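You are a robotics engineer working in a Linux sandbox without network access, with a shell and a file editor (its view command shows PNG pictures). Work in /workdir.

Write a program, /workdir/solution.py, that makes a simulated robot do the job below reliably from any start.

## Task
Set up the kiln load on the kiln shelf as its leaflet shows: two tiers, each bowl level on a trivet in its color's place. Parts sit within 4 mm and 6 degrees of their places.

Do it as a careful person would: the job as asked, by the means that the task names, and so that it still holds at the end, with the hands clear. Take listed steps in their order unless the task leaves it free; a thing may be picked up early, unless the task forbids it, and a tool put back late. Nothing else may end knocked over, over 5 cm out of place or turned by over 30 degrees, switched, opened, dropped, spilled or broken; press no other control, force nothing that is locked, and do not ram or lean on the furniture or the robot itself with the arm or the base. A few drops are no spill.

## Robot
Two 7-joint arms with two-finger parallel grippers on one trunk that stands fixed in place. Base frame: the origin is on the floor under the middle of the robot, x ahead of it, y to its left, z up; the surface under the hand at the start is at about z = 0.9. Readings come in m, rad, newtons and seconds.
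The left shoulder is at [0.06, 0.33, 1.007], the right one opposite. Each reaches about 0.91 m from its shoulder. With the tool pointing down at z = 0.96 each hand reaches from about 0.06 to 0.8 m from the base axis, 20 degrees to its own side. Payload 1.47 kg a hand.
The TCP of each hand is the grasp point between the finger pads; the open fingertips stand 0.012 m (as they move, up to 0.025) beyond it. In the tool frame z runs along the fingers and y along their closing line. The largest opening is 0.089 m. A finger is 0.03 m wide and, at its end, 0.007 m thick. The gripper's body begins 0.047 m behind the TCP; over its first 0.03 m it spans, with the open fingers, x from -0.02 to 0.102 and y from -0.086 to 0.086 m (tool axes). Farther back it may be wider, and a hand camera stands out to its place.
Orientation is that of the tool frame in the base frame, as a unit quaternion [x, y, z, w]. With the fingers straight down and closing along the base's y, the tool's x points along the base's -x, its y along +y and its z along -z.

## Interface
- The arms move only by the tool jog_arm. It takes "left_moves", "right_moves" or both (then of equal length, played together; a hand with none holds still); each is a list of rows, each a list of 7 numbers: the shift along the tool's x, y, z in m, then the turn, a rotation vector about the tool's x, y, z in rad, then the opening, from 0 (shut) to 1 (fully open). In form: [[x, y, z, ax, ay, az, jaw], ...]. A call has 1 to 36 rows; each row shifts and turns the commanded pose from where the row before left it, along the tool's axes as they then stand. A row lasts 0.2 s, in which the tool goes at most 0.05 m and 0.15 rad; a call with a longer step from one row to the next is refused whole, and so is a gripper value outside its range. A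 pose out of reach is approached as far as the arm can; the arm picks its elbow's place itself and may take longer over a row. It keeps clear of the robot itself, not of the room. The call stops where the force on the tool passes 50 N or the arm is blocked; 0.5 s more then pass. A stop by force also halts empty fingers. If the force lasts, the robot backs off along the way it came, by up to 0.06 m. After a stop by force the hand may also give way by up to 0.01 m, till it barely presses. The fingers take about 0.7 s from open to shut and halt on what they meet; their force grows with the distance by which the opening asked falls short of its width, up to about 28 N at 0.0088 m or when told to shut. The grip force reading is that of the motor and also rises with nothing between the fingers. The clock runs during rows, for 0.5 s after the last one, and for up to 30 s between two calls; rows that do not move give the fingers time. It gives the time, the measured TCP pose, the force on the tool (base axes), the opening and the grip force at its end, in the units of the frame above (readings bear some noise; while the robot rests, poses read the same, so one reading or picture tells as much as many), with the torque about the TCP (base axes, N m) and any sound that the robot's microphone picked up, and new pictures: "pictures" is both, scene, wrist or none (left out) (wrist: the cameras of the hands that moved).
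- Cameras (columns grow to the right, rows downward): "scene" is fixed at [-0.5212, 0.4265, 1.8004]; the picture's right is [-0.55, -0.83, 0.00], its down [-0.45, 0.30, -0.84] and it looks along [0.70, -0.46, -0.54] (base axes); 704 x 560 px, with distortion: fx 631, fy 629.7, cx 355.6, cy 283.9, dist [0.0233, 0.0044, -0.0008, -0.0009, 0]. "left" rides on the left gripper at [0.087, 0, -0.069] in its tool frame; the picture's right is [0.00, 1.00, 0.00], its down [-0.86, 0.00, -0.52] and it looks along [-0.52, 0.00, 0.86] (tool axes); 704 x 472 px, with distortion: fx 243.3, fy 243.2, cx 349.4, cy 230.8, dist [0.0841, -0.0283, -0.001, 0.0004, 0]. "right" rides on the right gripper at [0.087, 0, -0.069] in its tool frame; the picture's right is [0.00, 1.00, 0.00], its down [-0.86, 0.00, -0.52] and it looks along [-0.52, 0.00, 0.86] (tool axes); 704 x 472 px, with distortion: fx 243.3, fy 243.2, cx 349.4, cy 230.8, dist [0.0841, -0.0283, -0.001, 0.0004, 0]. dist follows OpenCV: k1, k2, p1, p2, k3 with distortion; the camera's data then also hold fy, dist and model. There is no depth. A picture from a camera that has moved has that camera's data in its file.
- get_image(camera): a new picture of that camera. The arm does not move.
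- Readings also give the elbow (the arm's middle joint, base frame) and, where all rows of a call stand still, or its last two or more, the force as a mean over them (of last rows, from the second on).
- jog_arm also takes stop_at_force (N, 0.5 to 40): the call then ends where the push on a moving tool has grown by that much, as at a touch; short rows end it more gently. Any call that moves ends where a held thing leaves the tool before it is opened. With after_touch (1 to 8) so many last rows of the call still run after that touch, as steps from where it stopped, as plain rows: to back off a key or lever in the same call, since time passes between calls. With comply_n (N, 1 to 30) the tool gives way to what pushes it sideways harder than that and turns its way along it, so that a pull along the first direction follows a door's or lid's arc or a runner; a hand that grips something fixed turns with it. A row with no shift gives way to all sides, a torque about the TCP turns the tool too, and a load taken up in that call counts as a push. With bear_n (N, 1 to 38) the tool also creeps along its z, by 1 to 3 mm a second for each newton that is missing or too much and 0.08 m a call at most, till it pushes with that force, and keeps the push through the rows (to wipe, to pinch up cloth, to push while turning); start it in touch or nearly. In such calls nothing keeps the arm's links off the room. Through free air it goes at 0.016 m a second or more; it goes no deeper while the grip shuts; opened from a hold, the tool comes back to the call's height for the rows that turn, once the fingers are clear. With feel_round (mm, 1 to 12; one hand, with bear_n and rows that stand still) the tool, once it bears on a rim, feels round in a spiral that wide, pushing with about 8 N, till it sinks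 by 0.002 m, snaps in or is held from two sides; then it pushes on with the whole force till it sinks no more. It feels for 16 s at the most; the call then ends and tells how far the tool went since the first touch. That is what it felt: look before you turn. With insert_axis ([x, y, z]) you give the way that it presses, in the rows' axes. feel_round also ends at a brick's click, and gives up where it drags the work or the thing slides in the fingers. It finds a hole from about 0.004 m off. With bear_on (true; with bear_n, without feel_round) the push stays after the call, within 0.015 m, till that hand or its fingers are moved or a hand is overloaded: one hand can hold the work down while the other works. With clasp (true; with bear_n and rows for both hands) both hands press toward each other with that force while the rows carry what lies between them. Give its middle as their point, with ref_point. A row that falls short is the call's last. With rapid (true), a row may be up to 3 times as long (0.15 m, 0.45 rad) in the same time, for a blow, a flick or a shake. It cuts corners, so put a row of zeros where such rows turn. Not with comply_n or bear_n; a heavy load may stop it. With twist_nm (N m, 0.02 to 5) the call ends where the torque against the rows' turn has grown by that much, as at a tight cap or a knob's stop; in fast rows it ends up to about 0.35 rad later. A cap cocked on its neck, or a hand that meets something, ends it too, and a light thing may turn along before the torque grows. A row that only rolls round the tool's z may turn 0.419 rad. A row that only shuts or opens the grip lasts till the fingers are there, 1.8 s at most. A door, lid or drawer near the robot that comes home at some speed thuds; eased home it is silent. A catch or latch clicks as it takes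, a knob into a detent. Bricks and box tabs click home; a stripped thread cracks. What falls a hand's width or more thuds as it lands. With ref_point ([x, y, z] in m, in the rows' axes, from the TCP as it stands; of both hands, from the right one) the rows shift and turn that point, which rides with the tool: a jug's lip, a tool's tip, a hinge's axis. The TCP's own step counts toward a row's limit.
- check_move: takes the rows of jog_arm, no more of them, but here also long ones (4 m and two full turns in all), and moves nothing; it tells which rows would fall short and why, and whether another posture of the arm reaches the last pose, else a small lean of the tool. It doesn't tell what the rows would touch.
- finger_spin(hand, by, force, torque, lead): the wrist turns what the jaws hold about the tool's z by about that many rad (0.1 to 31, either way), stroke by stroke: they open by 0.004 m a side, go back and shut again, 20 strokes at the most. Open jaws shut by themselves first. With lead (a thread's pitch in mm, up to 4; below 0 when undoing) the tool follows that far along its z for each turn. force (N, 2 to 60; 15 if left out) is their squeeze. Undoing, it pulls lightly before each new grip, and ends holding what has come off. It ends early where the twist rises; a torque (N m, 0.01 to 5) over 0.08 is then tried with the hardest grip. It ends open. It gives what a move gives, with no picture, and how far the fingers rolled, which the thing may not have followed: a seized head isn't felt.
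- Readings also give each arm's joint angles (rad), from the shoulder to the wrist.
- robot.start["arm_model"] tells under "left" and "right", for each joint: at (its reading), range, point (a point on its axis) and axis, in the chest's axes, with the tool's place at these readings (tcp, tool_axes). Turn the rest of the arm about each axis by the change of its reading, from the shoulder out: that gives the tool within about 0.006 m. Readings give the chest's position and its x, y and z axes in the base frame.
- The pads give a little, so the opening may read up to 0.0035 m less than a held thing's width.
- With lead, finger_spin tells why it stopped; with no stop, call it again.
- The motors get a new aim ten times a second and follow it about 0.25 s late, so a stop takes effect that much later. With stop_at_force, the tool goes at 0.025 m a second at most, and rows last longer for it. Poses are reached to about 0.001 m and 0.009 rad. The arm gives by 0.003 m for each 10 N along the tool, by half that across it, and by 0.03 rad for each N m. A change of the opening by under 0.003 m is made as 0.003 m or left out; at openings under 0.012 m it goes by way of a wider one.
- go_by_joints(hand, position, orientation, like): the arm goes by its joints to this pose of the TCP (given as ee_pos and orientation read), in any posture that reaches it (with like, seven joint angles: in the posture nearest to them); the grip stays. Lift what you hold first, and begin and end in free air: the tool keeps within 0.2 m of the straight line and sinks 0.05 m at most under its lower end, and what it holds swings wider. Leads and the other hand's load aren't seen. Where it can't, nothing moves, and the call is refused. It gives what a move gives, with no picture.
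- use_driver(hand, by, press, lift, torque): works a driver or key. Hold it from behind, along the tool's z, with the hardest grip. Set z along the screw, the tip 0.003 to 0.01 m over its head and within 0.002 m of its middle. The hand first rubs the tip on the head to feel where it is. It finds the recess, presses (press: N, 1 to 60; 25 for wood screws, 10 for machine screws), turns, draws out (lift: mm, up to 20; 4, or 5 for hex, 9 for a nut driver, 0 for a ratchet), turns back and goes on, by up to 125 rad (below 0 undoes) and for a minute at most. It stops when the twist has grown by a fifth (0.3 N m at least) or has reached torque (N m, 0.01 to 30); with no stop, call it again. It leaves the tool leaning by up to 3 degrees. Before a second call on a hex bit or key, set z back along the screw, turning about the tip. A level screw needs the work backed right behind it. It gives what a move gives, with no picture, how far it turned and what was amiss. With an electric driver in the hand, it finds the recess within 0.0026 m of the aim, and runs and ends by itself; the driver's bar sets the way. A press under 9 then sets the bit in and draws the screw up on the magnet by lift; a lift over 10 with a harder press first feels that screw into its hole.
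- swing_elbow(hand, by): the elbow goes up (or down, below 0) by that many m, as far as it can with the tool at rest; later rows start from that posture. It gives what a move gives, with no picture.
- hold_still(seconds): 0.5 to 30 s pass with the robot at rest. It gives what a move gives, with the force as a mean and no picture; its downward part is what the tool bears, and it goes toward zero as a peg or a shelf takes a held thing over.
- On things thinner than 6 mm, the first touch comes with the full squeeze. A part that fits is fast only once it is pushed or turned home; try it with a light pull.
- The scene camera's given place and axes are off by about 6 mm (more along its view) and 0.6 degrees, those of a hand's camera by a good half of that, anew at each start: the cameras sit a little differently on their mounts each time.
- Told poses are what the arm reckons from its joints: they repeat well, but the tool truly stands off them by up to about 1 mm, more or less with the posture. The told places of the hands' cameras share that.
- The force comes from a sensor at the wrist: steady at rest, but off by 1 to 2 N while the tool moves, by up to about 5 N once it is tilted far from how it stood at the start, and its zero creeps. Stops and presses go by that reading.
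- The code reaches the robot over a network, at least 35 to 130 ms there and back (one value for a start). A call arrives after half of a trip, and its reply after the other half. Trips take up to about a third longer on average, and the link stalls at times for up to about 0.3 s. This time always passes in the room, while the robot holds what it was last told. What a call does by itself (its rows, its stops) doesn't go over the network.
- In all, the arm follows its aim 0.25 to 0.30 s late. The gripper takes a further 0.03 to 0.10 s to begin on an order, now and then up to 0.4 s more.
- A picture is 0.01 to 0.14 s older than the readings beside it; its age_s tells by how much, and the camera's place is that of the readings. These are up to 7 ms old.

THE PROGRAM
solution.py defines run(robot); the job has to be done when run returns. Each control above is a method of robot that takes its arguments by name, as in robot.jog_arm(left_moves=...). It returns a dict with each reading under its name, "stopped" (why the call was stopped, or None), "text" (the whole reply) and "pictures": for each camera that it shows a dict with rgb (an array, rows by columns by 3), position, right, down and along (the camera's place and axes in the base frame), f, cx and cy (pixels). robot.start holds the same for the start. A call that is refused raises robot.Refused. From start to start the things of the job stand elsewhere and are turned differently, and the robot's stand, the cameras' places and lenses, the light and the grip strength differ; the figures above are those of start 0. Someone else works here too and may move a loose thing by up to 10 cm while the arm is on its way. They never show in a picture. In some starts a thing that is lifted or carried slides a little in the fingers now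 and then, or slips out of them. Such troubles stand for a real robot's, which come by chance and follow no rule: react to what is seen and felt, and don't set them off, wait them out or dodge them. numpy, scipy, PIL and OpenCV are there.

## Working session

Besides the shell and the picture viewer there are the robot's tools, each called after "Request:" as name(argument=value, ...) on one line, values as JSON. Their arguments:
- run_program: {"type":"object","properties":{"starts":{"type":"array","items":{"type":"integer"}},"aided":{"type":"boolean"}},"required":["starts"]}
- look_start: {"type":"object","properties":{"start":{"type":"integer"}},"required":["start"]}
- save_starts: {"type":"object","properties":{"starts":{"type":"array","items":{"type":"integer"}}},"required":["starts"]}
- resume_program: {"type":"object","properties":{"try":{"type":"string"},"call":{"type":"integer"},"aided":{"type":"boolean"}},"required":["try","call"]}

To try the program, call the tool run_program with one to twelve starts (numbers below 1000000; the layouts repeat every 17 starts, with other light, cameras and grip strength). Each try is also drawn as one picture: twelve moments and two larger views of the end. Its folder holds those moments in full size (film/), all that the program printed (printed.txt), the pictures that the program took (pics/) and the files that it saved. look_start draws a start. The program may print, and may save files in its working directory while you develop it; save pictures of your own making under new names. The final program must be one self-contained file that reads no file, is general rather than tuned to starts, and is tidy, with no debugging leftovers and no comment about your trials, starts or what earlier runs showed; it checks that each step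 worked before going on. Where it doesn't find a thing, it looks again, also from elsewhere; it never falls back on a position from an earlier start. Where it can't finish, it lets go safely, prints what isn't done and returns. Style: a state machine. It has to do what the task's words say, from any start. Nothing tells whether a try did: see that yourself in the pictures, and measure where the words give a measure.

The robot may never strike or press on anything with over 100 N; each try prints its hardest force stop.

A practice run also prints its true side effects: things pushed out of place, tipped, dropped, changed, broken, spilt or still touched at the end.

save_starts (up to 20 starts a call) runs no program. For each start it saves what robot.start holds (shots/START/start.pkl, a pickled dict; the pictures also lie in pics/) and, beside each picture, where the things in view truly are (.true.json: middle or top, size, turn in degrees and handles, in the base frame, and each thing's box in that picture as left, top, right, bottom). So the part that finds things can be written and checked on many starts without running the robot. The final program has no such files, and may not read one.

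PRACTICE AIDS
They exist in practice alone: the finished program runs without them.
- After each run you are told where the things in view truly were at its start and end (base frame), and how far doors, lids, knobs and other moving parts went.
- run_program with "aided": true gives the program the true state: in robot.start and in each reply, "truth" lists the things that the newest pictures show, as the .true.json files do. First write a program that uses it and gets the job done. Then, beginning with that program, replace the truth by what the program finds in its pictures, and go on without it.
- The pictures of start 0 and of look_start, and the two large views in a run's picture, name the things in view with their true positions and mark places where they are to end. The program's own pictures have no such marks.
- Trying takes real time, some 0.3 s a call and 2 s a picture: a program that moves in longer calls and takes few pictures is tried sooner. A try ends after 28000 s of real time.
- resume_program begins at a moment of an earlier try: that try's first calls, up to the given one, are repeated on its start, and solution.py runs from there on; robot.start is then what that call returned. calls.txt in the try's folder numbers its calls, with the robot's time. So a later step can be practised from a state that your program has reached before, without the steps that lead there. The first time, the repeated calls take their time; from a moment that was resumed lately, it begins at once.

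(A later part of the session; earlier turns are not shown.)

```bash
cd /workdir && cat src/a_head.py src/b_shapes.py src/d_world.py
```

```text
"""Set up a two-tier kiln load on the kiln shelf, as its leaflet shows.

Every thing is found by fitting its outline to the pictures of the hand cameras. A state machine
then fills the leaflet's places in order: it plans a grasp, looks, picks, looks at the part in the
hand, sets it down by touch and checks the result. Lengths are in metres, angles in radians.
"""
from dataclasses import dataclass, field
from enum import Enum, auto
from functools import lru_cache
from itertools import product

import cv2
import numpy as np
from numpy.lib.stride_tricks import sliding_window_view
from scipy.ndimage import maximum_filter
from scipy.spatial.transform import Rotation
from scipy.special import ndtr

LOG = open('log.txt', 'w', buffering=1); DROP = 0.0  # DEV
MM = 0.001
TURN = 2 * np.pi
THIRD = TURN / 3
ALL_ROUND = np.arange(24) * TURN / 24
THREE_WAYS = np.arange(3) * THIRD
UP = np.array([0.0, 0.0, 1.0])


# ------------------------------------------------------------------------------------------------
# Frames
# ------------------------------------------------------------------------------------------------

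def frame(position=(0, 0, 0), rotation=np.eye(3)):
    pose = np.eye(4)
    pose[:3, :3], pose[:3, 3] = rotation, position
    return pose


def spin(vector):
    return Rotation.from_rotvec(vector).as_matrix()


def level(x=0.0, y=0.0, z=0.0, yaw=0.0):
    cos, sin = np.cos(yaw), np.sin(yaw)
    return frame((x, y, z), [[cos, -sin, 0], [sin, cos, 0], [0, 0, 1]])


def attitude(yaw, lean, twirl=0.0):
    """A rotation that leans the z axis toward yaw, after a twirl about it."""
    return Rotation.from_euler("ZYZ", [yaw, lean, twirl]).as_matrix()


def inverse(pose):
    return frame(-pose[:3, :3].T @ pose[:3, 3], pose[:3, :3].T)


def apply(pose, points):
    return np.asarray(points) @ pose[:3, :3].T + pose[:3, 3]


def raised(pose, height):
    return frame(height * UP) @ pose


def nudged(pose, step, axes=np.eye(3)):
    """The pose, shifted by step[:3] and turned about its origin by step[3:], in the given axes."""
    return frame(pose[:3, 3] + axes @ step[:3], spin(axes @ step[3:]) @ pose[:3, :3])


def heading(pose):
    return np.arctan2(pose[1, 0], pose[0, 0])


def tilt(pose):
    return np.arccos(np.clip(pose[2, 2], -1, 1))


def apart(first, second):
    """The horizontal distance between two poses."""
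    return np.linalg.norm(first[:2, 3] - second[:2, 3])


def wrap(angle, period=TURN):
    return (angle + period / 2) % period - period / 2


def unit(vectors):
    return vectors / (np.linalg.norm(vectors, axis=-1, keepdims=True) + 1e-12)


def span(half, step):
    """Values from -half to half, zero among them."""
    count = int(round(half / step))
    return np.arange(-count, count + 1) * step


# ------------------------------------------------------------------------------------------------
# The things: sizes and outlines. The origin of each lies in the middle of its underside.
# ------------------------------------------------------------------------------------------------

TABLE = 0.900
SHELF_HALF, SHELF_HEIGHT, POCKET_DEPTH, SOCKET_DEPTH = 90 * MM, 14 * MM, 3 * MM, 5 * MM
DECK_HALF, DECK_PLATE, DECK_RING, KNOB_RADIUS, KNOB_TOP = 86 * MM, 10.7 * MM, 27.5 * MM, 7 * MM, 40 * MM
DECK_RINGS = [48 * MM * np.array([np.cos(k * THIRD), np.sin(k * THIRD)]) for k in range(3)]
DECK_DOTS = (np.arange(24) - 11.5) * 6.83 * MM
PIN_LENGTH = 9 * MM
WING = np.array([[1, 0], [25, 0], [25, 20], [23.5, 20], [15, 8], [1, 8]]) * MM
WING_THICKNESS, TRIVET_RADIUS, TRIVET_HEIGHT, TRIVET_SEAT = 1.4 * MM, 25 * MM, 20 * MM, 8 * MM
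BOWL_RADIUS, BOWL_FOOT, BOWL_HEIGHT, BOWL_RIM = 22 * MM, 13 * MM, 20 * MM, 2 * MM
POST_RADIUS, POST_BORE, POST_HEIGHT = 11 * MM, 6 * MM, 55 * MM
JAR_RADIUS, JAR_HEIGHT = 50 * MM, 125 * MM
LEAFLET_WIDTH, LEAFLET_LENGTH, LEAFLET_SLOPE = 0.425, 0.302, np.radians(60)

# Red and blue against green, as logarithms.
TINTS = {"green": (-0.27, -0.34), "blue": (-0.26, 0.36), "red": (0.64, -0.11), "yellow": (0.11, -0.64),
         "orange": (0.40, -0.52), "purple": (0.26, 0.31), "white": (0.0, -0.03)}

# What grows toward the left of an edge, as weights of red, green and blue; ANY is any change.
LIGHT = np.ones(3) / 3
DARK = -LIGHT
TAN = np.array([0.7, 0.7, -0.4])
ANY = np.zeros(3)
COPPER = np.array([0.8, -0.1, -0.5])


def edge(points, tangents, contrast):
    """Rows of point, tangent and contrast."""
    return np.hstack([points, np.broadcast_to(tangents, points.shape),
                      np.broadcast_to(contrast, points.shape)])


def line(start, end, step, contrast):
    start, end = np.asarray(start, float), np.asarray(end, float)
    count = max(1, int(np.linalg.norm(end - start) / step))
    shares = (np.arange(count)[:, None] + 0.5) / count
    return edge(start + shares * (end - start), unit(end - start), contrast)


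def polygon(corners, step, contrast):
    return np.vstack([line(a, b, step, contrast) for a, b in zip(corners, np.roll(corners, -1, 0))])


def square(half, z, step, contrast):
    return polygon([(-half, -half, z), (half, -half, z), (half, half, z), (-half, half, z)], step, contrast)


def circle(radius, z, count, contrast):
    angles = np.arange(count) * TURN / count
    cos, sin = np.cos(angles), np.sin(angles)
    return edge(np.c_[radius * cos, radius * sin, np.full(count, z)], np.c_[-sin, cos, 0 * sin], contrast)


def facing(ring, eye, radius):
    """Which points of a ring round the z axis lie on the side of a cylinder that the eye sees."""
    return ring[:, :2] @ eye[:2] > radius ** 2


def flanks(radius, low, high, eye, step):
    """The two lines that bound a cylinder round the z axis, as the eye sees it."""
    distance = np.hypot(*eye[:2])
    if distance < 1.5 * radius:
        return np.zeros((0, 9))
    angles = np.arctan2(eye[1], eye[0]) + np.array([-1, 1]) * np.arccos(radius / distance)
    feet = radius * np.c_[np.cos(angles), np.sin(angles)]
    return np.vstack([line((*foot, low), (*foot, high), step, ANY) for foot in feet])


@lru_cache
def shelf_edges():
    mark = np.array([[-72, -10.6, 14], [-72, 10.6, 14], [-84.5, 0, 14]]) * MM
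    return np.vstack([square(SHELF_HALF, SHELF_HEIGHT, 5 * MM, TAN), polygon(mark, 1.5 * MM, DARK)])


@lru_cache
def deck_edges():
    dot = circle(1.25 * MM, DECK_PLATE, 4, DARK)
    dots = [dot[index % 4] + np.r_[x, y, np.zeros(7)]
            for index, (x, y) in enumerate(product(DECK_DOTS, DECK_DOTS[:-1]))
            if np.hypot(x, y) > 15 * MM]
    return np.vstack([dots, square(DECK_HALF, DECK_PLATE, 5 * MM, ANY)])


def trivet_edges(eye):
    faces = []
    for index in range(3):
        wing = level(yaw=index * THIRD)
        side = np.sign(wing[:3, 1] @ eye)
        if abs(wing[:3, 1] @ eye) < 0.12 * np.linalg.norm(eye):
            continue
        corners = apply(wing, np.c_[WING[:, 0], np.full(len(WING), side * WING_THICKNESS / 2), WING[:, 1]])
        faces += [line(a, b, 2 * MM, side * LIGHT) for a, b in zip(corners, corners[1:])]
    return np.vstack(faces) if faces else np.zeros((0, 9))


@lru_cache
def bowl_wall():
    """Points on the outside of a bowl, and the normals there."""
    phase, angle = (grid.ravel() for grid in np.meshgrid(np.linspace(0, np.pi / 2, 15), np.arange(48) * TURN / 48))
    bulge = BOWL_RADIUS - BOWL_FOOT
    radius, outward = BOWL_FOOT + bulge * np.sin(phase), np.c_[np.cos(angle), np.sin(angle)]
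    rise = BOWL_HEIGHT / (np.pi / 2)
    return np.c_[radius[:, None] * outward, rise * phase], unit(np.c_[rise * outward, -bulge * np.cos(phase)])


def bowl_edges(eye):
    rim = circle(BOWL_RADIUS - 0.7 * MM, BOWL_HEIGHT, 48, ANY)
    if eye[2] > 0.5 * np.linalg.norm(eye):
        return rim
    points, normals = bowl_wall()
    rays = unit(eye - points)
    grazing = np.abs((rays * normals).sum(1)) < 0.035
    contour = edge(points[grazing], unit(np.cross(normals, rays)[grazing]), ANY)
    if eye[2] < BOWL_HEIGHT:
        rim = circle(BOWL_RADIUS, BOWL_HEIGHT - 0.3 * MM, 32, ANY)
        rim = rim[facing(rim, eye, BOWL_RADIUS)]
    return np.vstack([rim, contour] + [circle(BOWL_FOOT, 0, 28, ANY)] * int(eye[2] < 0))


def post_edges(eye):
    edges = [flanks(POST_RADIUS, 3 * MM, POST_HEIGHT - 3 * MM, eye, 5 * MM)]
    for z, side in ((0, -1), (POST_HEIGHT, 1)):
        ring = circle(POST_RADIUS, z, 24, ANY)
        if side * (eye[2] - z) > 0.15 * np.linalg.norm(eye):
            edges += [ring, circle(POST_BORE, z, 24, side * DARK)]
        else:
            edges.append(ring[facing(ring, eye, POST_RADIUS)])
    return np.vstack(edges)


def jar_edges(eye):
    lid = circle(JAR_RADIUS, JAR_HEIGHT, 60, ANY)
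    return np.vstack([lid[~facing(lid, eye, JAR_RADIUS)], flanks(JAR_RADIUS, 0.02, 0.09, eye, 8 * MM)])


def leaflet_edges(eye):
    half = LEAFLET_WIDTH / 2
    back, top = LEAFLET_LENGTH * np.cos(LEAFLET_SLOPE), LEAFLET_LENGTH * np.sin(LEAFLET_SLOPE)
    return polygon([(0, half, 0), (0, -half, 0), (back, -half, top), (back, half, top)], 10 * MM, LIGHT)


OUTLINES = {"shelf": lambda eye: shelf_edges(), "deck": lambda eye: deck_edges(), "trivet": trivet_edges,
            "bowl": bowl_edges, "post": post_edges, "jar": jar_edges, "leaflet": leaflet_edges}
HEIGHTS = {"shelf": SHELF_HEIGHT, "deck": DECK_PLATE, "trivet": TRIVET_HEIGHT, "bowl": BOWL_HEIGHT,
           "post": POST_HEIGHT, "jar": JAR_HEIGHT, "leaflet": LEAFLET_LENGTH * np.sin(LEAFLET_SLOPE)}
# How far a part leans when it is at rest on a flat floor.
RESTS = {"trivet": (0, -np.pi / 2, np.pi), "bowl": (0, np.pi), "post": (0, np.pi / 2)}


@lru_cache
def body(kind):
    """Points that span a thing."""
    if kind == "trivet":
        wing = polygon(np.c_[WING[:, 0], 0 * WING[:, 0], WING[:, 1]], 1.4 * MM, ANY)[:, :3]
        return np.vstack([apply(level(yaw=index * THIRD), wing) for index in range(3)])
    if kind == "bowl":
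        return bowl_wall()[0][::2]
    if kind == "post":
        return np.vstack([circle(POST_RADIUS, z, 16, ANY)[:, :3] for z in np.linspace(0, POST_HEIGHT, 6)])
    if kind == "jar":
        return np.vstack([circle(JAR_RADIUS, z, 24, ANY)[:, :3] for z in np.linspace(0, JAR_HEIGHT, 4)])
    return np.array(list(product(*[np.linspace(-DECK_HALF, DECK_HALF, 11)] * 2, (0, HEIGHTS[kind]))))


def middle(kind, pose):
    return apply(pose, HEIGHTS[kind] / 2 * UP)


def lowest(kind, pose):
    return apply(pose, body(kind))[:, 2].min()


def resting(kind, rotation, x, y, floor):
    """The pose of a part that is turned like this and rests on a floor, with its middle over x and y."""
    pose = frame(rotation=rotation)
    return frame(np.r_[(x, y) - middle(kind, pose)[:2], floor - lowest(kind, pose)], rotation)


# ------------------------------------------------------------------------------------------------
# The hand's shape, in the tool frame
# ------------------------------------------------------------------------------------------------

FULL_OPENING = 0.089


def fingertip(opening):
    """How far the fingertips stand beyond the TCP."""
    return np.sqrt(0.055 ** 2 - (opening / 2 - 0.0089) ** 2) - 0.0295


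def block(low, high):
    """The eight corners of a block, from its near and far face, each (x0, x1, y0, y1, z)."""
    return np.array([(x, y, face[4]) for face in (low, high) for x in face[:2] for y in face[2:4]])


def finger_blocks(opening):
    inner, tip = opening / 2 / MM, fingertip(opening) / MM
    finger = [block((-15.5, 15.5, inner, inner + 7, tip), (-15.5, 15.5, inner, inner + 7, tip - 17)),
              block((-15.5, 15.5, inner, inner + 12, tip - 17), (-15.5, 15.5, inner, inner + 14, tip - 38)),
              block((-18, 18, inner, inner + 17, tip - 38), (-20, 20, inner, inner + 48, tip - 62)),
              block((-20, 20, inner, inner + 48, tip - 62), (-20, 20, 10, min(86, inner + 50), -60))]
    return [corners * (MM, side * MM, MM) for corners in finger for side in (1, -1)]


PALM_BLOCKS = [MM * corners for corners in (
    block((-20, 20, -52, 52, -47), (-38, 38, -52, 52, -77)),
    block((-38, 38, -52, 52, -77), (-38, 38, -52, 52, -150)),
    block((-61, -38, -25, 25, -80), (-61, -38, -25, 25, -118)),
    block((-45, 45, -45, 45, -150), (-45, 45, -45, 45, -290)),
    block((75, 105, -17, 17, -60), (75, 105, -17, 17, -100)),
    block((38, 105, -17, 17, -100), (38, 45, -17, 17, -125)))]


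def skin(corners, step):
    """Points on the faces of a block."""
    cube = corners.reshape(2, 2, 2, 3)
    sizes = [np.linalg.norm(np.diff(cube, axis=axis), axis=-1).max() for axis in range(3)]
    shares = np.array(list(product(*(np.linspace(0, 1, int(size / step) + 2) for size in sizes))))
    shares = shares[np.isin(shares, (0, 1)).any(1)]
    weights = np.stack([1 - shares, shares], -1)
    return np.einsum("ni,nj,nk,ijkd->nd", weights[:, 0], weights[:, 1], weights[:, 2], cube)


@lru_cache
def hand_points(opening):
    return np.vstack([skin(corners, 11 * MM) for corners in finger_blocks(opening)]
                     + [skin(corners, 20 * MM) for corners in PALM_BLOCKS])


# ------------------------------------------------------------------------------------------------
# The leaflet's plan and the things on the counter
# ------------------------------------------------------------------------------------------------

@dataclass(frozen=True, eq=False)
class Place:
    """Where a part belongs, in the frame of the shelf or the deck: x to the back, y to the left."""
    name: str
    kind: str
    base: str
    pose: np.ndarray
    colour: str = None


def leaflet_plan():
    def tier(base, spots, floor):
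        trivets = [Place(f"trivet for the {colour} bowl", "trivet", base, level(*spot, floor))
                   for colour, spot in spots.items()]
        bowls = [Place(f"{colour} bowl", "bowl", base, level(*spot, floor + TRIVET_SEAT), colour)
                 for colour, spot in spots.items()]
        return trivets + bowls

    corners = {"back left": (1, 1), "back right": (1, -1), "front left": (-1, 1), "front right": (-1, -1)}
    pockets = {colour: 33 * MM * np.array(corner)
               for colour, corner in zip(("red", "yellow", "green", "blue"), corners.values())}
    socket = SHELF_HEIGHT - SOCKET_DEPTH
    return (tier("shelf", pockets, SHELF_HEIGHT - POCKET_DEPTH)
            + [Place(f"{name} post", "post", "shelf", level(*72 * MM * np.array(corner), socket))
               for name, corner in corners.items()]
            + [Place("deck", "deck", "shelf", level(z=socket + POST_HEIGHT - PIN_LENGTH))]
            + tier("deck", dict(zip(("orange", "purple", "white"), DECK_RINGS)), DECK_PLATE))


PLAN = leaflet_plan()
COUNTS = {kind: sum(place.kind == kind for place in PLAN) for kind in ("deck", "post", "trivet", "bowl")}
PERIODS = {"trivet": THIRD, "deck": TURN}


def prism(height, length=0.0, width=0.0, radius=0.0, middle=0.0, yaw=0.0, rise=0.0):
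    """An upright rounded box: half length and width, and how steeply its top rises along its length."""
    return level(yaw=yaw) @ level(x=middle, z=height), length, width, radius, rise


LEAFLET_HALF_DEPTH = LEAFLET_LENGTH * np.cos(LEAFLET_SLOPE) / 2
SOLIDS = {
    "shelf": [prism(SHELF_HEIGHT, SHELF_HALF, SHELF_HALF)],
    "deck": [prism(DECK_PLATE + 2.5 * MM, DECK_HALF, DECK_HALF), prism(KNOB_TOP, radius=KNOB_RADIUS)],
    "trivet": [prism(TRIVET_HEIGHT, 12 * MM, radius=MM, middle=12 * MM, yaw=k * THIRD) for k in range(3)],
    "bowl": [prism(BOWL_HEIGHT, radius=BOWL_RADIUS)],
    "post": [prism(POST_HEIGHT, radius=POST_RADIUS)],
    "jar": [prism(JAR_HEIGHT + MM, radius=JAR_RADIUS + MM)],
    "leaflet": [prism(LEAFLET_HALF_DEPTH * np.tan(LEAFLET_SLOPE) + 3 * MM, LEAFLET_HALF_DEPTH, LEAFLET_WIDTH / 2,
                      3 * MM, LEAFLET_HALF_DEPTH, rise=np.tan(LEAFLET_SLOPE))]}


@dataclass(eq=False)
class Thing:
    """A thing where it was last seen. misses holds the tool's poses at grasps of it that failed."""
    kind: str
    pose: np.ndarray
    colour: str = None
    place: Place = None
    lost: bool = False
    misses: list = field(default_factory=list)

    @property
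    def middle(self):
        return middle(self.kind, self.pose)

    @property
    def upright(self):
        return tilt(self.pose) < LEANING

    @property
    def stray(self):
        """Whether it is neither in its place nor standing on the counter."""
        return self.place is None and not (self.upright and self.pose[2, 3] < TABLE + 4 * MM)

    def prisms(self):
        if self.upright:
            return [(self.pose @ top, *sizes) for top, *sizes in SOLIDS[self.kind]]
        points = apply(self.pose, body(self.kind))
        centre, (length, width), angle = cv2.minAreaRect(np.float32(points[:, :2] / MM))
        top = points[:, 2].max() + (KNOB_TOP - DECK_PLATE) * (self.kind == "deck")
        return [(level(*np.multiply(centre, MM), top, np.radians(angle)), length * MM / 2, width * MM / 2, 0, 0)]


class Obstacles:
    """Things as prisms that reach down to the counter: what is clear stays clear on the way up."""

    def __init__(self, things, above=0.0):
        self.rows = np.reshape([(*top[:3, 3], heading(top), *sizes) for thing in things
                                for top, *sizes in thing.prisms() if top[2, 3] > above], (-1, 8))

    def gaps(self, points):
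        """How far points lie beside and above each prism near them, and the prisms' steepness."""
        middle = points[:, :2].mean(0)
        radius = np.linalg.norm(points[:, :2] - middle, axis=1).max() + 0.03
        sizes = np.hypot(self.rows[:, 4], self.rows[:, 5]) + self.rows[:, 6]
        near = np.linalg.norm(self.rows[:, :2] - middle, axis=1) < radius + sizes
        x, y, top, yaw, length, width, rounding, rise = self.rows[near].T
        dx, dy = points[:, :1] - x, points[:, 1:2] - y
        ahead, aside = dx * np.cos(yaw) + dy * np.sin(yaw), dy * np.cos(yaw) - dx * np.sin(yaw)
        beside = np.hypot(np.maximum(np.abs(ahead) - length, 0), np.maximum(np.abs(aside) - width, 0)) - rounding
        return beside, points[:, 2:] - top - rise * np.clip(ahead, -length, length), np.hypot(1, rise)

    def clearance(self, points):
        beside, above, steep = self.gaps(points)
        return np.hypot(np.maximum(beside, 0), np.maximum(above / steep, 0)).min(initial=0.03)

    def lift(self, points, margin):
        """How far points have to rise to be clear by a margin."""
        beside, above, steep = self.gaps(points)
        return (margin * steep - above)[beside < margin].max(initial=0.0)
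```

```bash
cd /workdir && sed -n 280,380p src/g_job.py; cat src/e_arm.py
```

```text
        p[2] = t['foot_top_z'][0]; return 'T<%.1f %.1f %.1f|%.1f t%d>' % (*(MM ** -1 * pose[:3, :3].T @ (p - pose[:3, 3])), np.degrees(wrap(y - heading(pose), PERIODS.get(kind, TURN))), t['tilt'])  # DEV

    # -- moving and looking ----------------------------------------------------------------------

    def way(self, arm, start, end, opening, part=None, held=None):
        """A route for the hand, and for the part that it holds. An empty hand stays above all parts."""
        points = hand_points(opening)
        if part is None:
            return route(arm, start, end, points, Obstacles(self.world.things), POST_HEIGHT)
        points = np.vstack([points, apply(held, body(part.kind))])
        return route(arm, start, end, points, Obstacles(self.world.seen(but=part)), LOW_CLUTTER)

    def go(self, arm, end, opening=None):
        carrying = self.held is not None and self.task.arm is arm
        width = round(max(arm.opening, opening or 0), 3)
        poses = self.way(arm, arm.aim, end, width, *((self.task.part, self.held) if carrying else ()))
        if poses is None:
            raise Stopped("there is no clear way")
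        if carrying and self.task.place and self.tries[self.task.place] == 1 and RNG.random() < DROP * (self.task.part.kind != 'deck'):  # DEV
            rows = arm.rows_to(poses, .03); k = RNG.integers(4, max(5, len(rows) - 1)); rows = rows[:k + 2]  # DEV
            for r in rows[k:]: r[6] = min(1, APPROACH[self.task.part.kind] / FULL_OPENING + .2)  # DEV
            arm.jog(rows, arm.aim); arm.aim = arm.pose; raise Stopped('forced drop')  # DEV
        arm.move(poses, opening, pace=0.03 if carrying else 0.045)

    def parking(self, arm, twist):
        spot = level(0.3, 0.52 * arm.sign, 1.14)
        return frame(spot[:3, 3], pointing(arm.azimuth(spot) + np.pi + twist))

    def park(self, arm):
        pose = self.parking(arm, np.clip(arm.twist(arm.aim), -1.5, 1.5))
        self.go(arm, pose)
        if np.abs(arm.joints[[2, 4]]).max() > 0.25:
            arm.unwind(pose)
        arm.parked = True

    def make_room(self, arm):
        for other in self.arms:
            if other is not arm and not other.parked:
                self.park(other)

    def travel(self, arm, end, opening=None):
        """Go clear of everything to a pose; the other arm makes room first."""
        self.make_room(arm)
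        self.go(arm, end, opening)

    def pictures_from(self, arm, poses):
        """Pictures from those of the poses that the hand can get to."""
        views = []
        for pose in poses:
            self.make_room(arm)
            way = self.way(arm, arm.aim, pose, FULL_OPENING)
            if way and arm.can_follow(way):
                arm.move(way, FULL_OPENING)
                views.append(arm.look())
        self.world.hide_jar(views)
        return views

    def tour(self, offset):
        """Pictures of the whole counter from both hands."""
        return [view for arm in self.arms for view in self.pictures_from(
            arm, [frame(np.add((x, y, SURVEY_HEIGHT), offset), pointing(yaw, pitch))
                  for x, y, yaw, pitch in SURVEY_STOPS[arm.side]])]

    def circuit(self, arm, spot):
        """Poses from which the hand's camera sees a spot from four sides, and what they cost."""
        obstacles, poses, total = Obstacles(self.world.things), [], 0.5 * arm.parked
        inward = unit(np.r_[arm.shoulder[:2] - spot[:2], 0])
        for twist in np.array([2.35, 0.8, -0.8, -2.35]) * np.copysign(1, arm.twist(arm.aim)):
            rotation = pointing(arm.azimuth(frame(spot)) + np.pi + twist)
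            position = np.r_[spot[:2], max(1.05, spot[2] + 0.12)] + 0.025 * rotation[:, 0]
            options = [(step / 0.04 + pose_cost(arm, pose, hand_points(FULL_OPENING), obstacles), pose)
                       for step in np.arange(7) * 0.04 for pose in [frame(position + step * inward, rotation)]]
            cost, pose = min(options, key=lambda option: option[0])
            poses += [pose] * int(cost < np.inf)
            total += min(cost, 10)
        return total, poses

    def follow_base(self, place, view):
        """Measure the shelf or deck anew; gives how that moves it, or None where it is not there."""
        base = self.world.the(place.base)
        pose = fit(base.kind, base.pose, [view], (MM, MM, 1e-6, 1e-6, 1e-6, 0.005), reaches=(4, 3, 2, 1.5))
        rating = rate(base.kind, [pose], [view])[0]
        self.note('  base', base.kind, '%.2f' % rating, fmt(inverse(base.pose) @ pose), self.true(self.task.arm, base.kind, pose))  # DEV
        return self.world.shift(base, pose) if rating > 0.6 * LEAST_RATING[base.kind] else None

    # -- planning --------------------------------------------------------------------------------

    def first_workable(self, options):
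        """The cheapest of the transfers that has clear routes and that the robot can reach."""
        for task in sorted(options, key=lambda option: option.cost)[:60]:
            arm, opening = task.arm, APPROACH[task.part.kind]
            pick, put = task.source @ task.grip, task.goal @ task.grip
            there = self.way(arm, arm.aim, raised(pick, HOVER), opening)
            back = there and self.way(arm, pick, raised(put, HOVER), opening, task.part, inverse(task.grip))
            if not back:
                continue
            self.make_room(arm)
            if arm.can_follow(there + [pick] + back + [put]):
                return task
            if not arm.parked:
                self.park(arm)

# ------------------------------------------------------------------------------------------------
# The arms
# ------------------------------------------------------------------------------------------------

class Stopped(Exception):
    """A move did not come to its end."""


def pointing(yaw=0.0, pitch=0.0):
    """The tool's axes, fingers down: the camera looks toward yaw, and pitch leans the tips that way."""
    return Rotation.from_euler("ZY", [yaw, -pitch]).as_matrix() @ np.diag([-1.0, 1.0, -1.0])


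def tool_yaw(pose):
    return np.arctan2(-pose[0, 1], pose[1, 1])


def row_between(first, second):
    step = inverse(first) @ second
    return np.r_[step[:3, 3], Rotation.from_matrix(step[:3, :3]).as_rotvec()]


def blend(first, second, share):
    step = share * row_between(first, second)
    return first @ frame(step[:3], spin(step[3:]))


class Arm:
    WRIST_REACH, WRIST_BEHIND, WRIST_ASIDE = 0.643, 0.247, 0.076

    def __init__(self, robot, side):
        self.robot, self.side = robot, side
        self.sign = 1 if side == "left" else -1
        self.shoulder = np.array([0.06, 0.33 * self.sign, 1.007])
        self.camera = Camera()
        self.read(robot.start)
        self.aim, self.asked, self.parked = self.pose, FULL_OPENING, False

    def read(self, reply):
        rotation = Rotation.from_quat(reply[f"{self.side}_orientation"]).as_matrix()
        self.pose = frame(reply[f"{self.side}_ee_pos"], rotation)
        self.opening = reply[f"{self.side}_opening"]
        self.joints = np.array(reply[f"{self.side}_joint angles"])
        self.reply = reply  # DEV

    def azimuth(self, pose):
        return np.arctan2(pose[1, 3] - self.shoulder[1], pose[0, 3] - self.shoulder[0])

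    def twist(self, pose):
        """The last joint's turn from the middle of its range; it cannot pass half a turn."""
        return wrap(tool_yaw(pose) - self.azimuth(pose) - np.pi)

    def slack(self, pose):
        """How much farther the arm could stretch."""
        along = pose[:3, 2]
        out = pose[:3, 3] - self.WRIST_BEHIND * along - self.shoulder
        wrist = out - self.WRIST_ASIDE * unit(out - (out @ along) * along)
        return self.WRIST_REACH - np.linalg.norm(wrist)

    def sweep(self, start, end):
        """Closely spaced poses from start to end, turning the way round that the last joint allows."""
        turn = self.twist(end) - self.twist(start) + wrap(self.azimuth(end) - self.azimuth(start))
        leans = [frame(rotation=level(yaw=-tool_yaw(pose))[:3, :3] @ pose[:3, :3]) for pose in (start, end)]
        shift = end[:3, 3] - start[:3, 3]
        count = 1 + int(max(np.linalg.norm(shift) / 0.03, np.hypot(turn, np.linalg.norm(row_between(*leans))) / 0.135))
        return [level(*(start[:3, 3] + share * shift), tool_yaw(start) + share * turn) @ blend(*leans, share)
                for share in np.arange(1, count + 1) / count]

    def row(self, step):
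        return [*map(float, step), float(self.asked / FULL_OPENING)]

    def rows_to(self, poses, pace):
        """Rows that lead through the poses, with a pause where the way bends sharply."""
        rows, last, way = [], self.aim, np.zeros(3)
        for pose in poses:
            step, shift = row_between(last, pose), pose[:3, 3] - last[:3, 3]
            if min(np.linalg.norm(way), np.linalg.norm(shift)) > 2 * MM and unit(way) @ unit(shift) < 0.6:
                rows += [self.row(np.zeros(6))] * 2
            count = 1 + int(max(np.linalg.norm(step[:3]) / pace, np.linalg.norm(step[3:]) / 0.14))
            between = [blend(last, pose, index / count) for index in range(count + 1)]
            rows += [self.row(row_between(*pair)) for pair in zip(between, between[1:])]
            last, way = pose, shift
        return rows

    def can_follow(self, poses):
        """Ask the robot whether it reaches all the poses from its present posture."""
        picked = [self.aim] + [poses[int(index)] for index in np.linspace(0, len(poses) - 1, min(36, len(poses)))]
        try:
            reply = self.robot.check_move(**{f"{self.side}_moves": [self.row(row_between(*pair))
                                                                    for pair in zip(picked, picked[1:])]})
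        except self.robot.Refused as refusal:
            print("   refused", refusal, file=LOG)  # DEV
            return False
        if "fall short" in reply["text"]: print("   check:", reply["text"][:250].replace("\n", " "), file=LOG)  # DEV
        return "fall short" not in reply["text"]

    def jog(self, rows, aim, **options):
        """Play rows; tells why they were stopped, if they were."""
        self.parked = False
        for first in range(0, len(rows), 36):
            reply = self.robot.jog_arm(**{f"{self.side}_moves": rows[first:first + 36]}, pictures="none", **options)
            self.read(reply)
            if reply["stopped"] or "out of reach" in reply["text"]:
                self.aim = self.pose
                return reply["stopped"] or "out of reach"
        self.aim = aim
        return None

    def move(self, poses, opening=None, pace=0.045):
        self.asked = self.asked if opening is None else opening
        why = self.jog(self.rows_to(poses, pace) + [self.row(np.zeros(6))], poses[-1])
        if why:
            raise Stopped(why)

    def feel(self, pose, force, pace):
        """Go toward a pose; tells whether a touch ended the move."""
        return self.jog(self.rows_to([pose], pace), pose, stop_at_force=force) is not None

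    def true_to(self, pose):
        """The aim that makes up for the arm's present lag behind its aim."""
        return frame(pose[:3, 3] + self.aim[:3, 3] - self.pose[:3, 3],
                     self.aim[:3, :3] @ self.pose[:3, :3].T @ pose[:3, :3])

    def grip(self, opening):
        self.asked = opening
        self.jog([self.row(np.zeros(6))] * 2, self.aim)

    def look(self):
        reply = self.robot.get_image(camera=self.side)
        if f"{self.side}_ee_pos" in reply:
            self.read(reply)
        self.reply = {**self.reply, 'truth': reply.get('truth')}  # DEV
        return View(reply["pictures"][self.side], self.camera, self.pose, self.opening)

    def unwind(self, pose):
        """Go by the joints to a pose in free air, with the elbow straight up."""
        like = [-self.sign * self.azimuth(pose), -0.5, 0, 1.8, 0, 1.3, self.sign * self.twist(pose)]
        self.read(self.robot.go_by_joints(hand=self.side, position=pose[:3, 3].tolist(), like=list(map(float, like)),
                                          orientation=Rotation.from_matrix(pose[:3, :3]).as_quat().tolist()))
        self.aim = self.pose
```

```bash
cd /workdir && cat src/c_see.py
```

```text
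# ------------------------------------------------------------------------------------------------
# Pictures
# ------------------------------------------------------------------------------------------------

class Camera:
    """What is learnt about a hand camera: how it truly sits, and the tint that it gives to grey."""

    def __init__(self):
        self.mount, self.grey = np.zeros(6), np.zeros(2)


class View:
    """A picture from a hand camera."""

    def __init__(self, picture, camera, tool, opening):
        left, _, right = np.linalg.svd(np.array([picture[key] for key in ("right", "down", "along")]).T)
        self.told = frame(picture["position"], left @ right)
        self.camera, self.tool, self.opening = camera, tool, opening
        self.focal = np.array([picture["f"], picture.get("fy", picture["f"])])
        self.centre = np.array([picture["cx"], picture["cy"]])
        self.dist = picture.get("dist", np.zeros(5))
        self.rgb = np.asarray(picture["rgb"], np.float32)
        self.blurs, self.maps = {}, {}
        self.update()

    def update(self):
        """Take over the mount's correction and mark what the hand hides."""
        self.pose = self.told @ nudged(np.eye(4), self.camera.mount)
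        self.eye = self.pose[:3, 3]
        self.free = np.zeros(self.rgb.shape[:2], np.uint8)
        self.free[3:int(0.84 * len(self.free)), 3:-3] = 1
        for corners in finger_blocks(self.opening):
            self.hide(apply(self.tool, corners))

    def hide(self, points):
        """Leave out the part of the picture that a convex thing with these points covers."""
        ahead = points[(points - self.eye) @ self.pose[:3, 2] > 0.01]
        if len(ahead) > 2:
            hull = cv2.convexHull(self.project(ahead).round().astype(np.int32))
            cv2.fillConvexPoly(self.free, hull, 0)
            cv2.polylines(self.free, [hull], True, 0, 5)

    def project(self, points):
        local = (points - self.eye) @ self.pose[:3, :3]
        depth = np.maximum(local[..., 2], 1e-3)
        x, y = local[..., 0] / depth, local[..., 1] / depth
        k1, k2, p1, p2 = self.dist[:4]
        square_radius = np.minimum(x * x + y * y, 3.2)
        gain = 1 + square_radius * (k1 + k2 * square_radius)
        return self.centre + self.focal * np.stack(
            [x * gain + 2 * p1 * x * y + p2 * (square_radius + 2 * x * x),
             y * gain + 2 * p2 * x * y + p1 * (square_radius + 2 * y * y)], -1)

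    def sample(self, image, pixels, how=cv2.INTER_LINEAR):
        flat = np.clip(pixels, -9, 9999).astype(np.float32).reshape(pixels.shape[0], -1, 2)
        return cv2.remap(image, flat, None, how).reshape(pixels.shape[:-1] + image.shape[2:])

    def sees(self, pixels):
        return self.sample(self.free, pixels, cv2.INTER_NEAREST) > 0

    def covers(self, points, reach=0.42):
        """Which points are in the picture, near and seen from well above."""
        rays = self.eye - points
        distance = np.linalg.norm(rays, axis=-1)
        return self.sees(self.project(points)) & (distance < reach) & (rays[..., 2] > 0.45 * distance)

    def blurred(self, width):
        if width not in self.blurs:
            self.blurs[width] = cv2.GaussianBlur(self.rgb, (0, 0), width)
        return self.blurs[width]

    def feature(self, name):
        """A map of the picture: how much darker than its surroundings, or how much of an edge."""
        if not self.maps:
            image = self.blurred(0.8)
            grey = image.mean(2) + 10
            slopes = [cv2.Sobel(image, -1, *order) / 8 for order in ((1, 0), (0, 1))]
            slope = np.sqrt(sum((part ** 2).mean(2) for part in slopes))
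            around = cv2.morphologyEx(grey, cv2.MORPH_CLOSE, np.ones((27, 27), np.uint8))
            self.maps = {"edge": np.tanh(15 * slope / grey), "dark": np.tanh(3 * (1 - grey / around))}
        return self.maps[name]

    def locate(self, points, tangents):
        """The pixels of edge points, and the picture's directions along them and to their left."""
        pixels = self.project(points)
        along = unit(self.project(points + 1e-4 * tangents) - pixels)
        return pixels, along, along[..., ::-1] * (1, -1)


def contrast_of(change, wanted):
    """How well changes of colour agree with the wanted ones."""
    return np.where(wanted.any(-1), (change * wanted).sum(-1), np.sqrt((change ** 2).mean(-1)))


def outline_in(view, kind, pose):
    return OUTLINES[kind](apply(inverse(pose), view.eye))


def on_rim(edges):
    """Which of a bowl's edge points lie on its copper rim."""
    return edges[:, 2] == BOWL_HEIGHT


def rate(kind, poses, views, blur=0.8):
    """For each of some similar poses, how well the pictures show the outline there: up to 1."""
    poses = np.asarray(poses)
    total, count = np.zeros(len(poses)), np.zeros(len(poses))
    for view in views:
        edges = outline_in(view, kind, poses[len(poses) // 2])
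        if len(edges) == 0:
            continue
        turned = poses[:, :3, :3].transpose(0, 2, 1)
        pixels, _, left = view.locate(edges[:, :3] @ turned + poses[:, None, :3, 3], edges[:, 3:6] @ turned)
        image, aside = view.blurred(blur), 1.3 * blur
        ahead, behind = (view.sample(image, pixels + side * aside * left) for side in (1, -1))
        strength = contrast_of(ahead - behind, edges[:, 6:])
        if kind == "bowl":
            aside += BOWL_RIM / 2 * view.focal[0] / np.linalg.norm(poses[0, :3, 3] - view.eye)
            ridge = sum(weight * view.sample(image, pixels + side * aside * left)
                        for side, weight in ((-1, -1), (0, 2), (1, -1)))
            strength = np.where(on_rim(edges), strength + np.maximum(ridge @ COPPER, 0), 1.7 * strength)
        seen = view.sees(pixels)
        total += (np.tanh(7 * strength / ((ahead + behind).mean(-1) / 2 + 10)) * seen).sum(1)
        count += seen.sum(1)
    return total / (count + 10)


def search(kind, pose, views, steps, axes=np.eye(3), blur=1.5):
    """The best pose on a grid round a guess. steps maps an index of nudged's step to its values."""
    grid = np.zeros((int(np.prod([len(values) for values in steps.values()])), 6))
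    grid[:, list(steps)] = list(product(*steps.values()))
    poses = np.tile(pose, (len(grid), 1, 1))
    poses[:, :3, 3] += grid[:, :3] @ axes.T
    poses[:, :3, :3] = spin(grid[:, 3:] @ axes.T) @ pose[:3, :3]
    return poses[np.argmax(rate(kind, poses, views, blur))]


def band_strength(profiles, widths, half):
    """How well a band of its own colour between two others explains each stretch of the profiles."""
    window = span(half, 0.5)
    stretches = sliding_window_view(profiles, len(window), axis=1)
    stretches = stretches - stretches.mean(-1, keepdims=True)
    first, second = (ndtr((window + side * widths[:, None] / 2) / 0.9) for side in (1, -1))
    shapes = unit(np.stack([first + second - 1, first - second - (first - second).mean(1, keepdims=True)]))
    explained = (np.einsum("nocw,snw->nocs", stretches, shapes) ** 2).sum((2, 3))
    return (explained / (stretches ** 2 + 1).sum((2, 3))) ** 4


def measure_edges(view, kind, pose, reach):
    """Seek the outline's points in the picture, within reach pixels to either side.

    Gives the points found, how far in pixels each lies off, and how that changes as the point moves.
    """
    edges = outline_in(view, kind, pose)
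    if len(edges) == 0:
        return np.zeros((0, 3)), np.zeros(0), np.zeros((0, 3))
    points = apply(pose, edges[:, :3])
    pixels, along, left = view.locate(points, edges[:, 3:6] @ pose[:3, :3].T)
    slopes = np.stack([((view.project(points + 1e-4 * axis) - pixels) * left).sum(1) / 1e-4
                       for axis in np.eye(3)], 1)
    offsets = span(reach + 1, 0.5)

    def profiles(extra):
        across = pixels[:, None] + span(offsets[-1] + extra, 0.5)[:, None] * left[:, None]
        return sum(view.sample(view.blurred(0.6), across + slide * along[:, None], cv2.INTER_CUBIC)
                   for slide in (-0.6, 0.6)) / 2

    profile = profiles(0.5)
    change = (profile[:, 2:] - profile[:, :-2]) / (profile.mean((1, 2), keepdims=True) + 10)
    strength = contrast_of(change, edges[:, None, 6:])
    if kind == "bowl":
        widths = np.minimum(BOWL_RIM * np.linalg.norm(slopes, axis=1), 12)
        half = round(widths.mean() + 5) / 2
        strength = np.where(on_rim(edges)[:, None], band_strength(profiles(half), widths, half), strength)
    best = 1 + np.argmax((strength * np.exp(-0.5 * (offsets / (reach + 1)) ** 2))[:, 1:-1], 1)
    before, peak, after = (strength[np.arange(len(best)), best + shift] for shift in (-1, 0, 1))
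    fraction = np.clip(0.5 * (before - after) / np.minimum(before - 2 * peak + after, -1e-9), -1, 1)
    off = offsets[best] + 0.5 * fraction
    found = (peak > 0.02) & view.sees(pixels) & view.sees(pixels + off[:, None] * left)
    return points[found], off[found], slopes[found]


def motion_rows(points, slopes, origin, axes):
    """How edge offsets change with a shift and a turn about the origin, in the given axes."""
    return np.hstack([slopes @ axes, np.cross(points - origin, slopes) @ axes])


def solve(rows, offsets, state, spread, reach):
    """A robust least-squares step for a state whose entries should stay within their spread."""
    prior = np.diag(1 / np.square(spread))
    rest = offsets
    for scale in np.geomspace(reach, reach / 3, 5):
        weights = 1 / (1 + (rest / scale) ** 2)
        step = np.linalg.solve(rows.T @ (rows * weights[:, None]) + prior,
                               rows.T @ (weights * offsets) - prior @ state)
        rest = offsets - rows @ step
    return step


def fit(kind, pose, views, spread, axes=np.eye(3), reaches=(3, 2, 1.5, 1)):
    """Fit an outline to the pictures. spread tells how far each entry of nudged's step may go."""
    state = np.zeros(6)
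    for reach in reaches:
        now = nudged(pose, state, axes)
        points, offsets, slopes = map(np.concatenate, zip(*(measure_edges(view, kind, now, reach)
                                                            for view in views)))
        state += solve(motion_rows(points, slopes, now[:3, 3], axes), offsets, state, spread, reach)
    return nudged(pose, state, axes)


def calibrate(shelf, views, cameras):
    """Fit the shelf's pose and the corrections of the cameras' mounts together."""
    spread = np.r_[ON_SUPPORT, np.tile([MM, MM, 2 * MM, 0.002, 0.002, 0.002], len(cameras))]
    state = np.r_[np.zeros(6), np.concatenate([camera.mount for camera in cameras])]
    for reach in (12, 9, 6, 4, 3, 2, 1.5):
        now = nudged(shelf, state[:6])
        rows, offsets = [], []
        for view in views:
            points, off, slopes = measure_edges(view, "shelf", now, reach)
            mount = -motion_rows(points, slopes, view.eye, view.pose[:3, :3])
            rows.append(np.hstack([motion_rows(points, slopes, now[:3, 3], np.eye(3))]
                                  + [mount * (view.camera is camera) for camera in cameras]))
            offsets.append(off)
        state += solve(np.vstack(rows), np.concatenate(offsets), state, spread, reach)
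        for camera, values in zip(cameras, state[6:].reshape(-1, 6)):
            camera.mount = values.copy()
        for view in views:
            view.update()
    return nudged(shelf, state[:6])


# ------------------------------------------------------------------------------------------------
# Finding things
# ------------------------------------------------------------------------------------------------

def band(values, low, high):
    return (values >= low) & (values <= high)


def ring_pattern(distance, width):
    return np.abs(distance) < width, band(np.abs(distance), 2.5 * width, 4.5 * width)


def shelf_pattern(x, y):
    pockets = np.hypot(np.abs(x) - 33 * MM, np.abs(y) - 33 * MM) - 27 * MM
    sides = np.maximum(np.abs(x), np.abs(y)) - SHELF_HALF
    return ring_pattern(np.minimum(np.abs(pockets), np.abs(sides)), 3 * MM)


def deck_pattern(x, y):
    return ring_pattern(np.min([np.hypot(x - a, y - b) for a, b in DECK_RINGS], 0) - DECK_RING, 2.2 * MM)


def trivet_pattern(x, y):
    radius = np.hypot(x, y)
    aside = radius * np.abs(np.sin(wrap(np.arctan2(y, x), THIRD)))
    return (aside < 1.6 * MM) & (radius < 24 * MM), (aside > 9 * MM) & (radius < 30 * MM)


def post_pattern(x, y):
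    radius = np.hypot(x, y)
    return radius < 5 * MM, band(radius, 7 * MM, 11 * MM)


@dataclass(frozen=True)
class Pattern:
    """How a kind of thing looks from above: where a feature at some height is high, and where low."""
    feature: str
    height: float
    regions: object
    size: float
    cell: float
    yaws: tuple = (0.0,)


PATTERNS = {
    "shelf": Pattern("edge", SHELF_HEIGHT, shelf_pattern, 0.14, 3 * MM, tuple(np.arange(30) * TURN / 120)),
    "deck": Pattern("edge", DECK_PLATE + MM, deck_pattern, 0.09, 2 * MM, tuple(np.arange(30) * TURN / 90)),
    "trivet": Pattern("dark", 4 * MM, trivet_pattern, 0.03, 1.5 * MM, tuple(np.arange(12) * TURN / 36)),
    "post": Pattern("dark", POST_HEIGHT, post_pattern, 0.012, 1.5 * MM),
    "bowl": Pattern("edge", BOWL_HEIGHT, lambda x, y: ring_pattern(np.hypot(x, y) - 21.3 * MM, 1.6 * MM),
                    0.03, 1.5 * MM),
    "jar": Pattern("edge", JAR_HEIGHT, lambda x, y: ring_pattern(np.hypot(x, y) - JAR_RADIUS, 3 * MM),
                   0.066, 3 * MM)}


def bar_pattern(x, y):
    return ring_pattern(np.maximum(np.abs(x) - POST_HEIGHT / 2, np.abs(y) - 12 * MM), 2 * MM)


def blot_pattern(x, y):
    return np.hypot(x, y) < 15 * MM, band(np.hypot(x, y), 25 * MM, 34 * MM)


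FALLEN_PATTERNS = {
    "trivet": Pattern("dark", 10 * MM, blot_pattern, 0.035, 2 * MM),
    "post": Pattern("edge", POST_RADIUS, bar_pattern, 0.045, 2 * MM, tuple(np.arange(18) * TURN / 36)),
    "bowl": Pattern("edge", 6 * MM, lambda x, y: ring_pattern(np.hypot(x, y) - 21 * MM, 2.5 * MM), 0.035, 2 * MM)}


def mosaic(views, feature, points):
    """The mean of a feature over the views that cover the points, and how many do."""
    total, count = np.zeros(points.shape[:-1], np.float32), np.zeros(points.shape[:-1], np.float32)
    for view in views:
        if view.covers(points[::8, ::8]).any():
            covered = view.covers(points)
            total += covered * view.sample(view.feature(feature), view.project(points))
            count += covered
    return total / (count + 0.5), count


def candidates(pattern, views, area, floor, most):
    """The most likely poses of a thing that rests at the height floor in (x0, x1, y0, y1)."""
    xs, ys = (np.arange(low - pattern.size, high + pattern.size, pattern.cell)
              for low, high in (area[:2], area[2:]))
    points = np.stack(np.broadcast_arrays(xs[:, None], ys, floor + pattern.height), -1)
    image, _ = mosaic(views, pattern.feature, points)
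    x, y = np.meshgrid(*[span(pattern.size, pattern.cell)] * 2, indexing="ij")
    responses = []
    for yaw in pattern.yaws:
        high, low = pattern.regions(x * np.cos(yaw) + y * np.sin(yaw), y * np.cos(yaw) - x * np.sin(yaw))
        responses.append(cv2.filter2D(image, -1, np.float32(high / high.sum() - low / low.sum())))
    response = np.max(responses, 0) * band(xs, *area[:2])[:, None] * band(ys, *area[2:])
    peaks = np.argwhere((response == maximum_filter(response, int(0.02 / pattern.cell))) & (response > 0.02))
    peaks = sorted(map(tuple, peaks), key=lambda peak: -response[peak])[:most]
    return [level(xs[i], ys[j], floor, pattern.yaws[np.argmax([each[i, j] for each in responses])])
            for i, j in peaks]


def views_of(kind, pose, views, most=6):
    """The nearest views that show a thing."""
    point = apply(pose, [[0, 0, PATTERNS[kind].height]])
    showing = [view for view in views if view.covers(point)[0]]
    return sorted(showing, key=lambda view: np.linalg.norm(view.eye - point))[:most]


ON_SUPPORT = np.array([0.01, 0.01, 0.1 * MM, 1e-6, 1e-6, 0.2])
FREE = np.array([0.01, 0.01, 0.01, 0.3, 0.3, 0.3])
LEANING = 0.05
# The ratings from which a thing counts as seen: in pictures from afar, and from close round it.
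LEAST_RATING = {"shelf": 0.55, "deck": 0.15, "trivet": 0.7, "bowl": 0.67, "post": 0.52, "jar": 0.48}
CLOSE_RATING = {"shelf": 0.5, "deck": 0.2, "trivet": 0.66, "bowl": 0.66, "post": 0.62}


def best_views(kind, pose, views, most=3):
    """The views that show a thing best; in the others something may stand in the way."""
    return sorted(views, key=lambda view: -rate(kind, [pose], [view])[0])[:most]


def refine(kind, pose, views):
    """The rating and pose of a thing that stands level near a guess."""
    if kind == "deck":
        steps = {0: span(3 * MM, 1.5 * MM), 1: span(3 * MM, 1.5 * MM), 5: span(0.04, 0.013)}
        turns = [search(kind, pose @ level(yaw=index * THIRD), views[:2], steps, blur=0.8) for index in range(3)]
        pose = turns[np.argmax(rate(kind, turns, views))]
    elif kind == "shelf":
        pose = fit(kind, pose, views, ON_SUPPORT, reaches=(8, 5, 3))
        turns = [pose @ level(yaw=index * TURN / 4) for index in range(4)]
        pose = turns[np.argmax(rate(kind, turns, views, blur=1.5))]
    pose = fit(kind, pose, views, ON_SUPPORT)
    return rate(kind, [pose], best_views(kind, pose, views))[0], pose


def find(kind, views, area, floor, most):
    """Ratings and poses of the things of a kind in an area, the best first."""
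    found = []
    for guess in candidates(PATTERNS[kind], views, area, floor, most):
        showing = views_of(kind, guess, views)
        if showing:
            found.append(refine(kind, guess, showing))
    return sorted((each for each in found if each[0] > LEAST_RATING[kind]), key=lambda each: -each[0])


def sight(kind, guess, views):
    """The rating and pose of a thing that has at most slid some millimetres from a guess."""
    reach = 3 * MM if kind == "deck" else 6 * MM
    steps = {0: span(reach, MM), 1: span(reach, MM)}
    if kind == "trivet":
        steps[5] = span(0.1, 0.05)
    pose = fit(kind, search(kind, guess, views, steps), views, ON_SUPPORT, reaches=(4, 2, 1.5, 1))
    return rate(kind, [pose], views)[0], pose


def measure(kind, guess, views):
    """Like sight, but from several sides, so that it also shows where a thing is tilted or raised."""
    _, slid = sight(kind, guess, views)
    views = best_views(kind, slid, views)
    freed = fit(kind, slid, views, FREE)
    ratings = [rate(kind, [pose], views)[0] for pose in (slid, freed)]
    differs = (tilt(inverse(slid) @ freed) > LEANING * (1.8 if kind == "bowl" else 1)
               or abs((middle(kind, freed) - middle(kind, slid))[2]) > 3 * MM)
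    print('     free', kind, np.round(ratings, 2), fmt(inverse(slid) @ freed), file=LOG)  # DEV
    return (ratings[1], freed) if differs and ratings[1] > ratings[0] + 0.02 else (ratings[0], slid)


def best_fit(kind, starts, shifts, views, spread):
    """The rating and pose of the best fit that begins at one of the starts, moved by one of the shifts."""
    guesses = []
    for start in starts:
        poses = np.tile(start, (len(shifts), 1, 1))
        poses[:, :3, 3] += shifts
        ratings = rate(kind, poses, views, blur=2.5)
        guesses.append((ratings.max(), poses[ratings.argmax()]))
    poses = [fit(kind, pose, views, spread, reaches=(6, 5, 4, 3, 2, 1.5, 1))
             for _, pose in sorted(guesses, key=lambda guess: -guess[0])[:6]]
    return max(((rate(kind, [pose], best_views(kind, pose, views))[0], pose) for pose in poses),
               key=lambda each: each[0])


def find_resting(kind, point, floor, views):
    """The rating and pose of a part that has come to rest on a floor, any way up, near a point."""
    starts = [resting(kind, attitude(yaw, lean), *point[:2], floor) for lean in RESTS[kind] for yaw in ALL_ROUND]
    return best_fit(kind, starts, np.array(list(product(*[span(12 * MM, 3 * MM)] * 2, [0]))), views, ON_SUPPORT)


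def find_leaning(kind, point, views):
    """The rating and pose of a part that leans on something, with its middle near a point."""
    leans = np.linspace(0, np.pi, 11)[:6 if kind == "post" else None]
    twirls = np.arange(6) * THIRD / 6 if kind == "trivet" else [0]
    rotations = [attitude(yaw, lean, twirl) for lean, twirl in product(leans, twirls)
                 for yaw in np.linspace(0, TURN, max(1, round(20 * np.sin(lean))), endpoint=False)]
    starts = [frame(point - HEIGHTS[kind] / 2 * rotation[:, 2], rotation) for rotation in rotations]
    return best_fit(kind, starts, np.array(list(product(span(9 * MM, 4.5 * MM), repeat=3))), views, FREE)


def bare_spots(views, area):
    """Points of the counter round which the pictures show nothing."""
    xs, ys = np.arange(*area[:2], 3 * MM), np.arange(*area[2:], 3 * MM)
    points = np.stack(np.broadcast_arrays(xs[:, None], ys, TABLE), -1)
    image, count = mosaic(views, "edge", points)
    busy = maximum_filter((image > 0.3) | (count < 2), 23, mode="constant", cval=True)
    return list(points[::6, ::6][~busy[::6, ::6]])


def find_leaflet(views):
    guess = level(0.72, 0.05, TABLE + 5 * MM)
    pose = search("leaflet", guess, views, {0: span(0.18, 6 * MM), 1: span(0.33, 12 * MM)}, blur=3)
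    pose = fit("leaflet", pose, views, ON_SUPPORT, reaches=(8, 5, 3, 2))
    return pose if rate("leaflet", [pose], views)[0] > 0.4 else None


def tints(view, points):
    """Red and blue against green, as logarithms, at those of the points that the view shows."""
    pixels = view.project(points)
    colours = np.log(view.sample(view.blurred(0.8), pixels)[view.sees(pixels)] + 5)
    return colours[:, [0, 2]] - colours[:, [1]]


def colour_of(pose, views):
    """The name of a bowl's colour, or None where it is none of the leaflet's."""
    inside = apply(pose, [(x, y, 0.7 * BOWL_HEIGHT) for x, y in product(span(9 * MM, 3 * MM), repeat=2)])
    seen = np.vstack([tints(view, inside) - view.camera.grey for view in best_views("bowl", pose, views)])
    if len(seen) == 0:
        return None
    misses = {name: np.linalg.norm(np.median(seen, 0) - tint) for name, tint in TINTS.items()}
    name = min(misses, key=misses.get)
    return name if misses[name] < 0.17 else None
```

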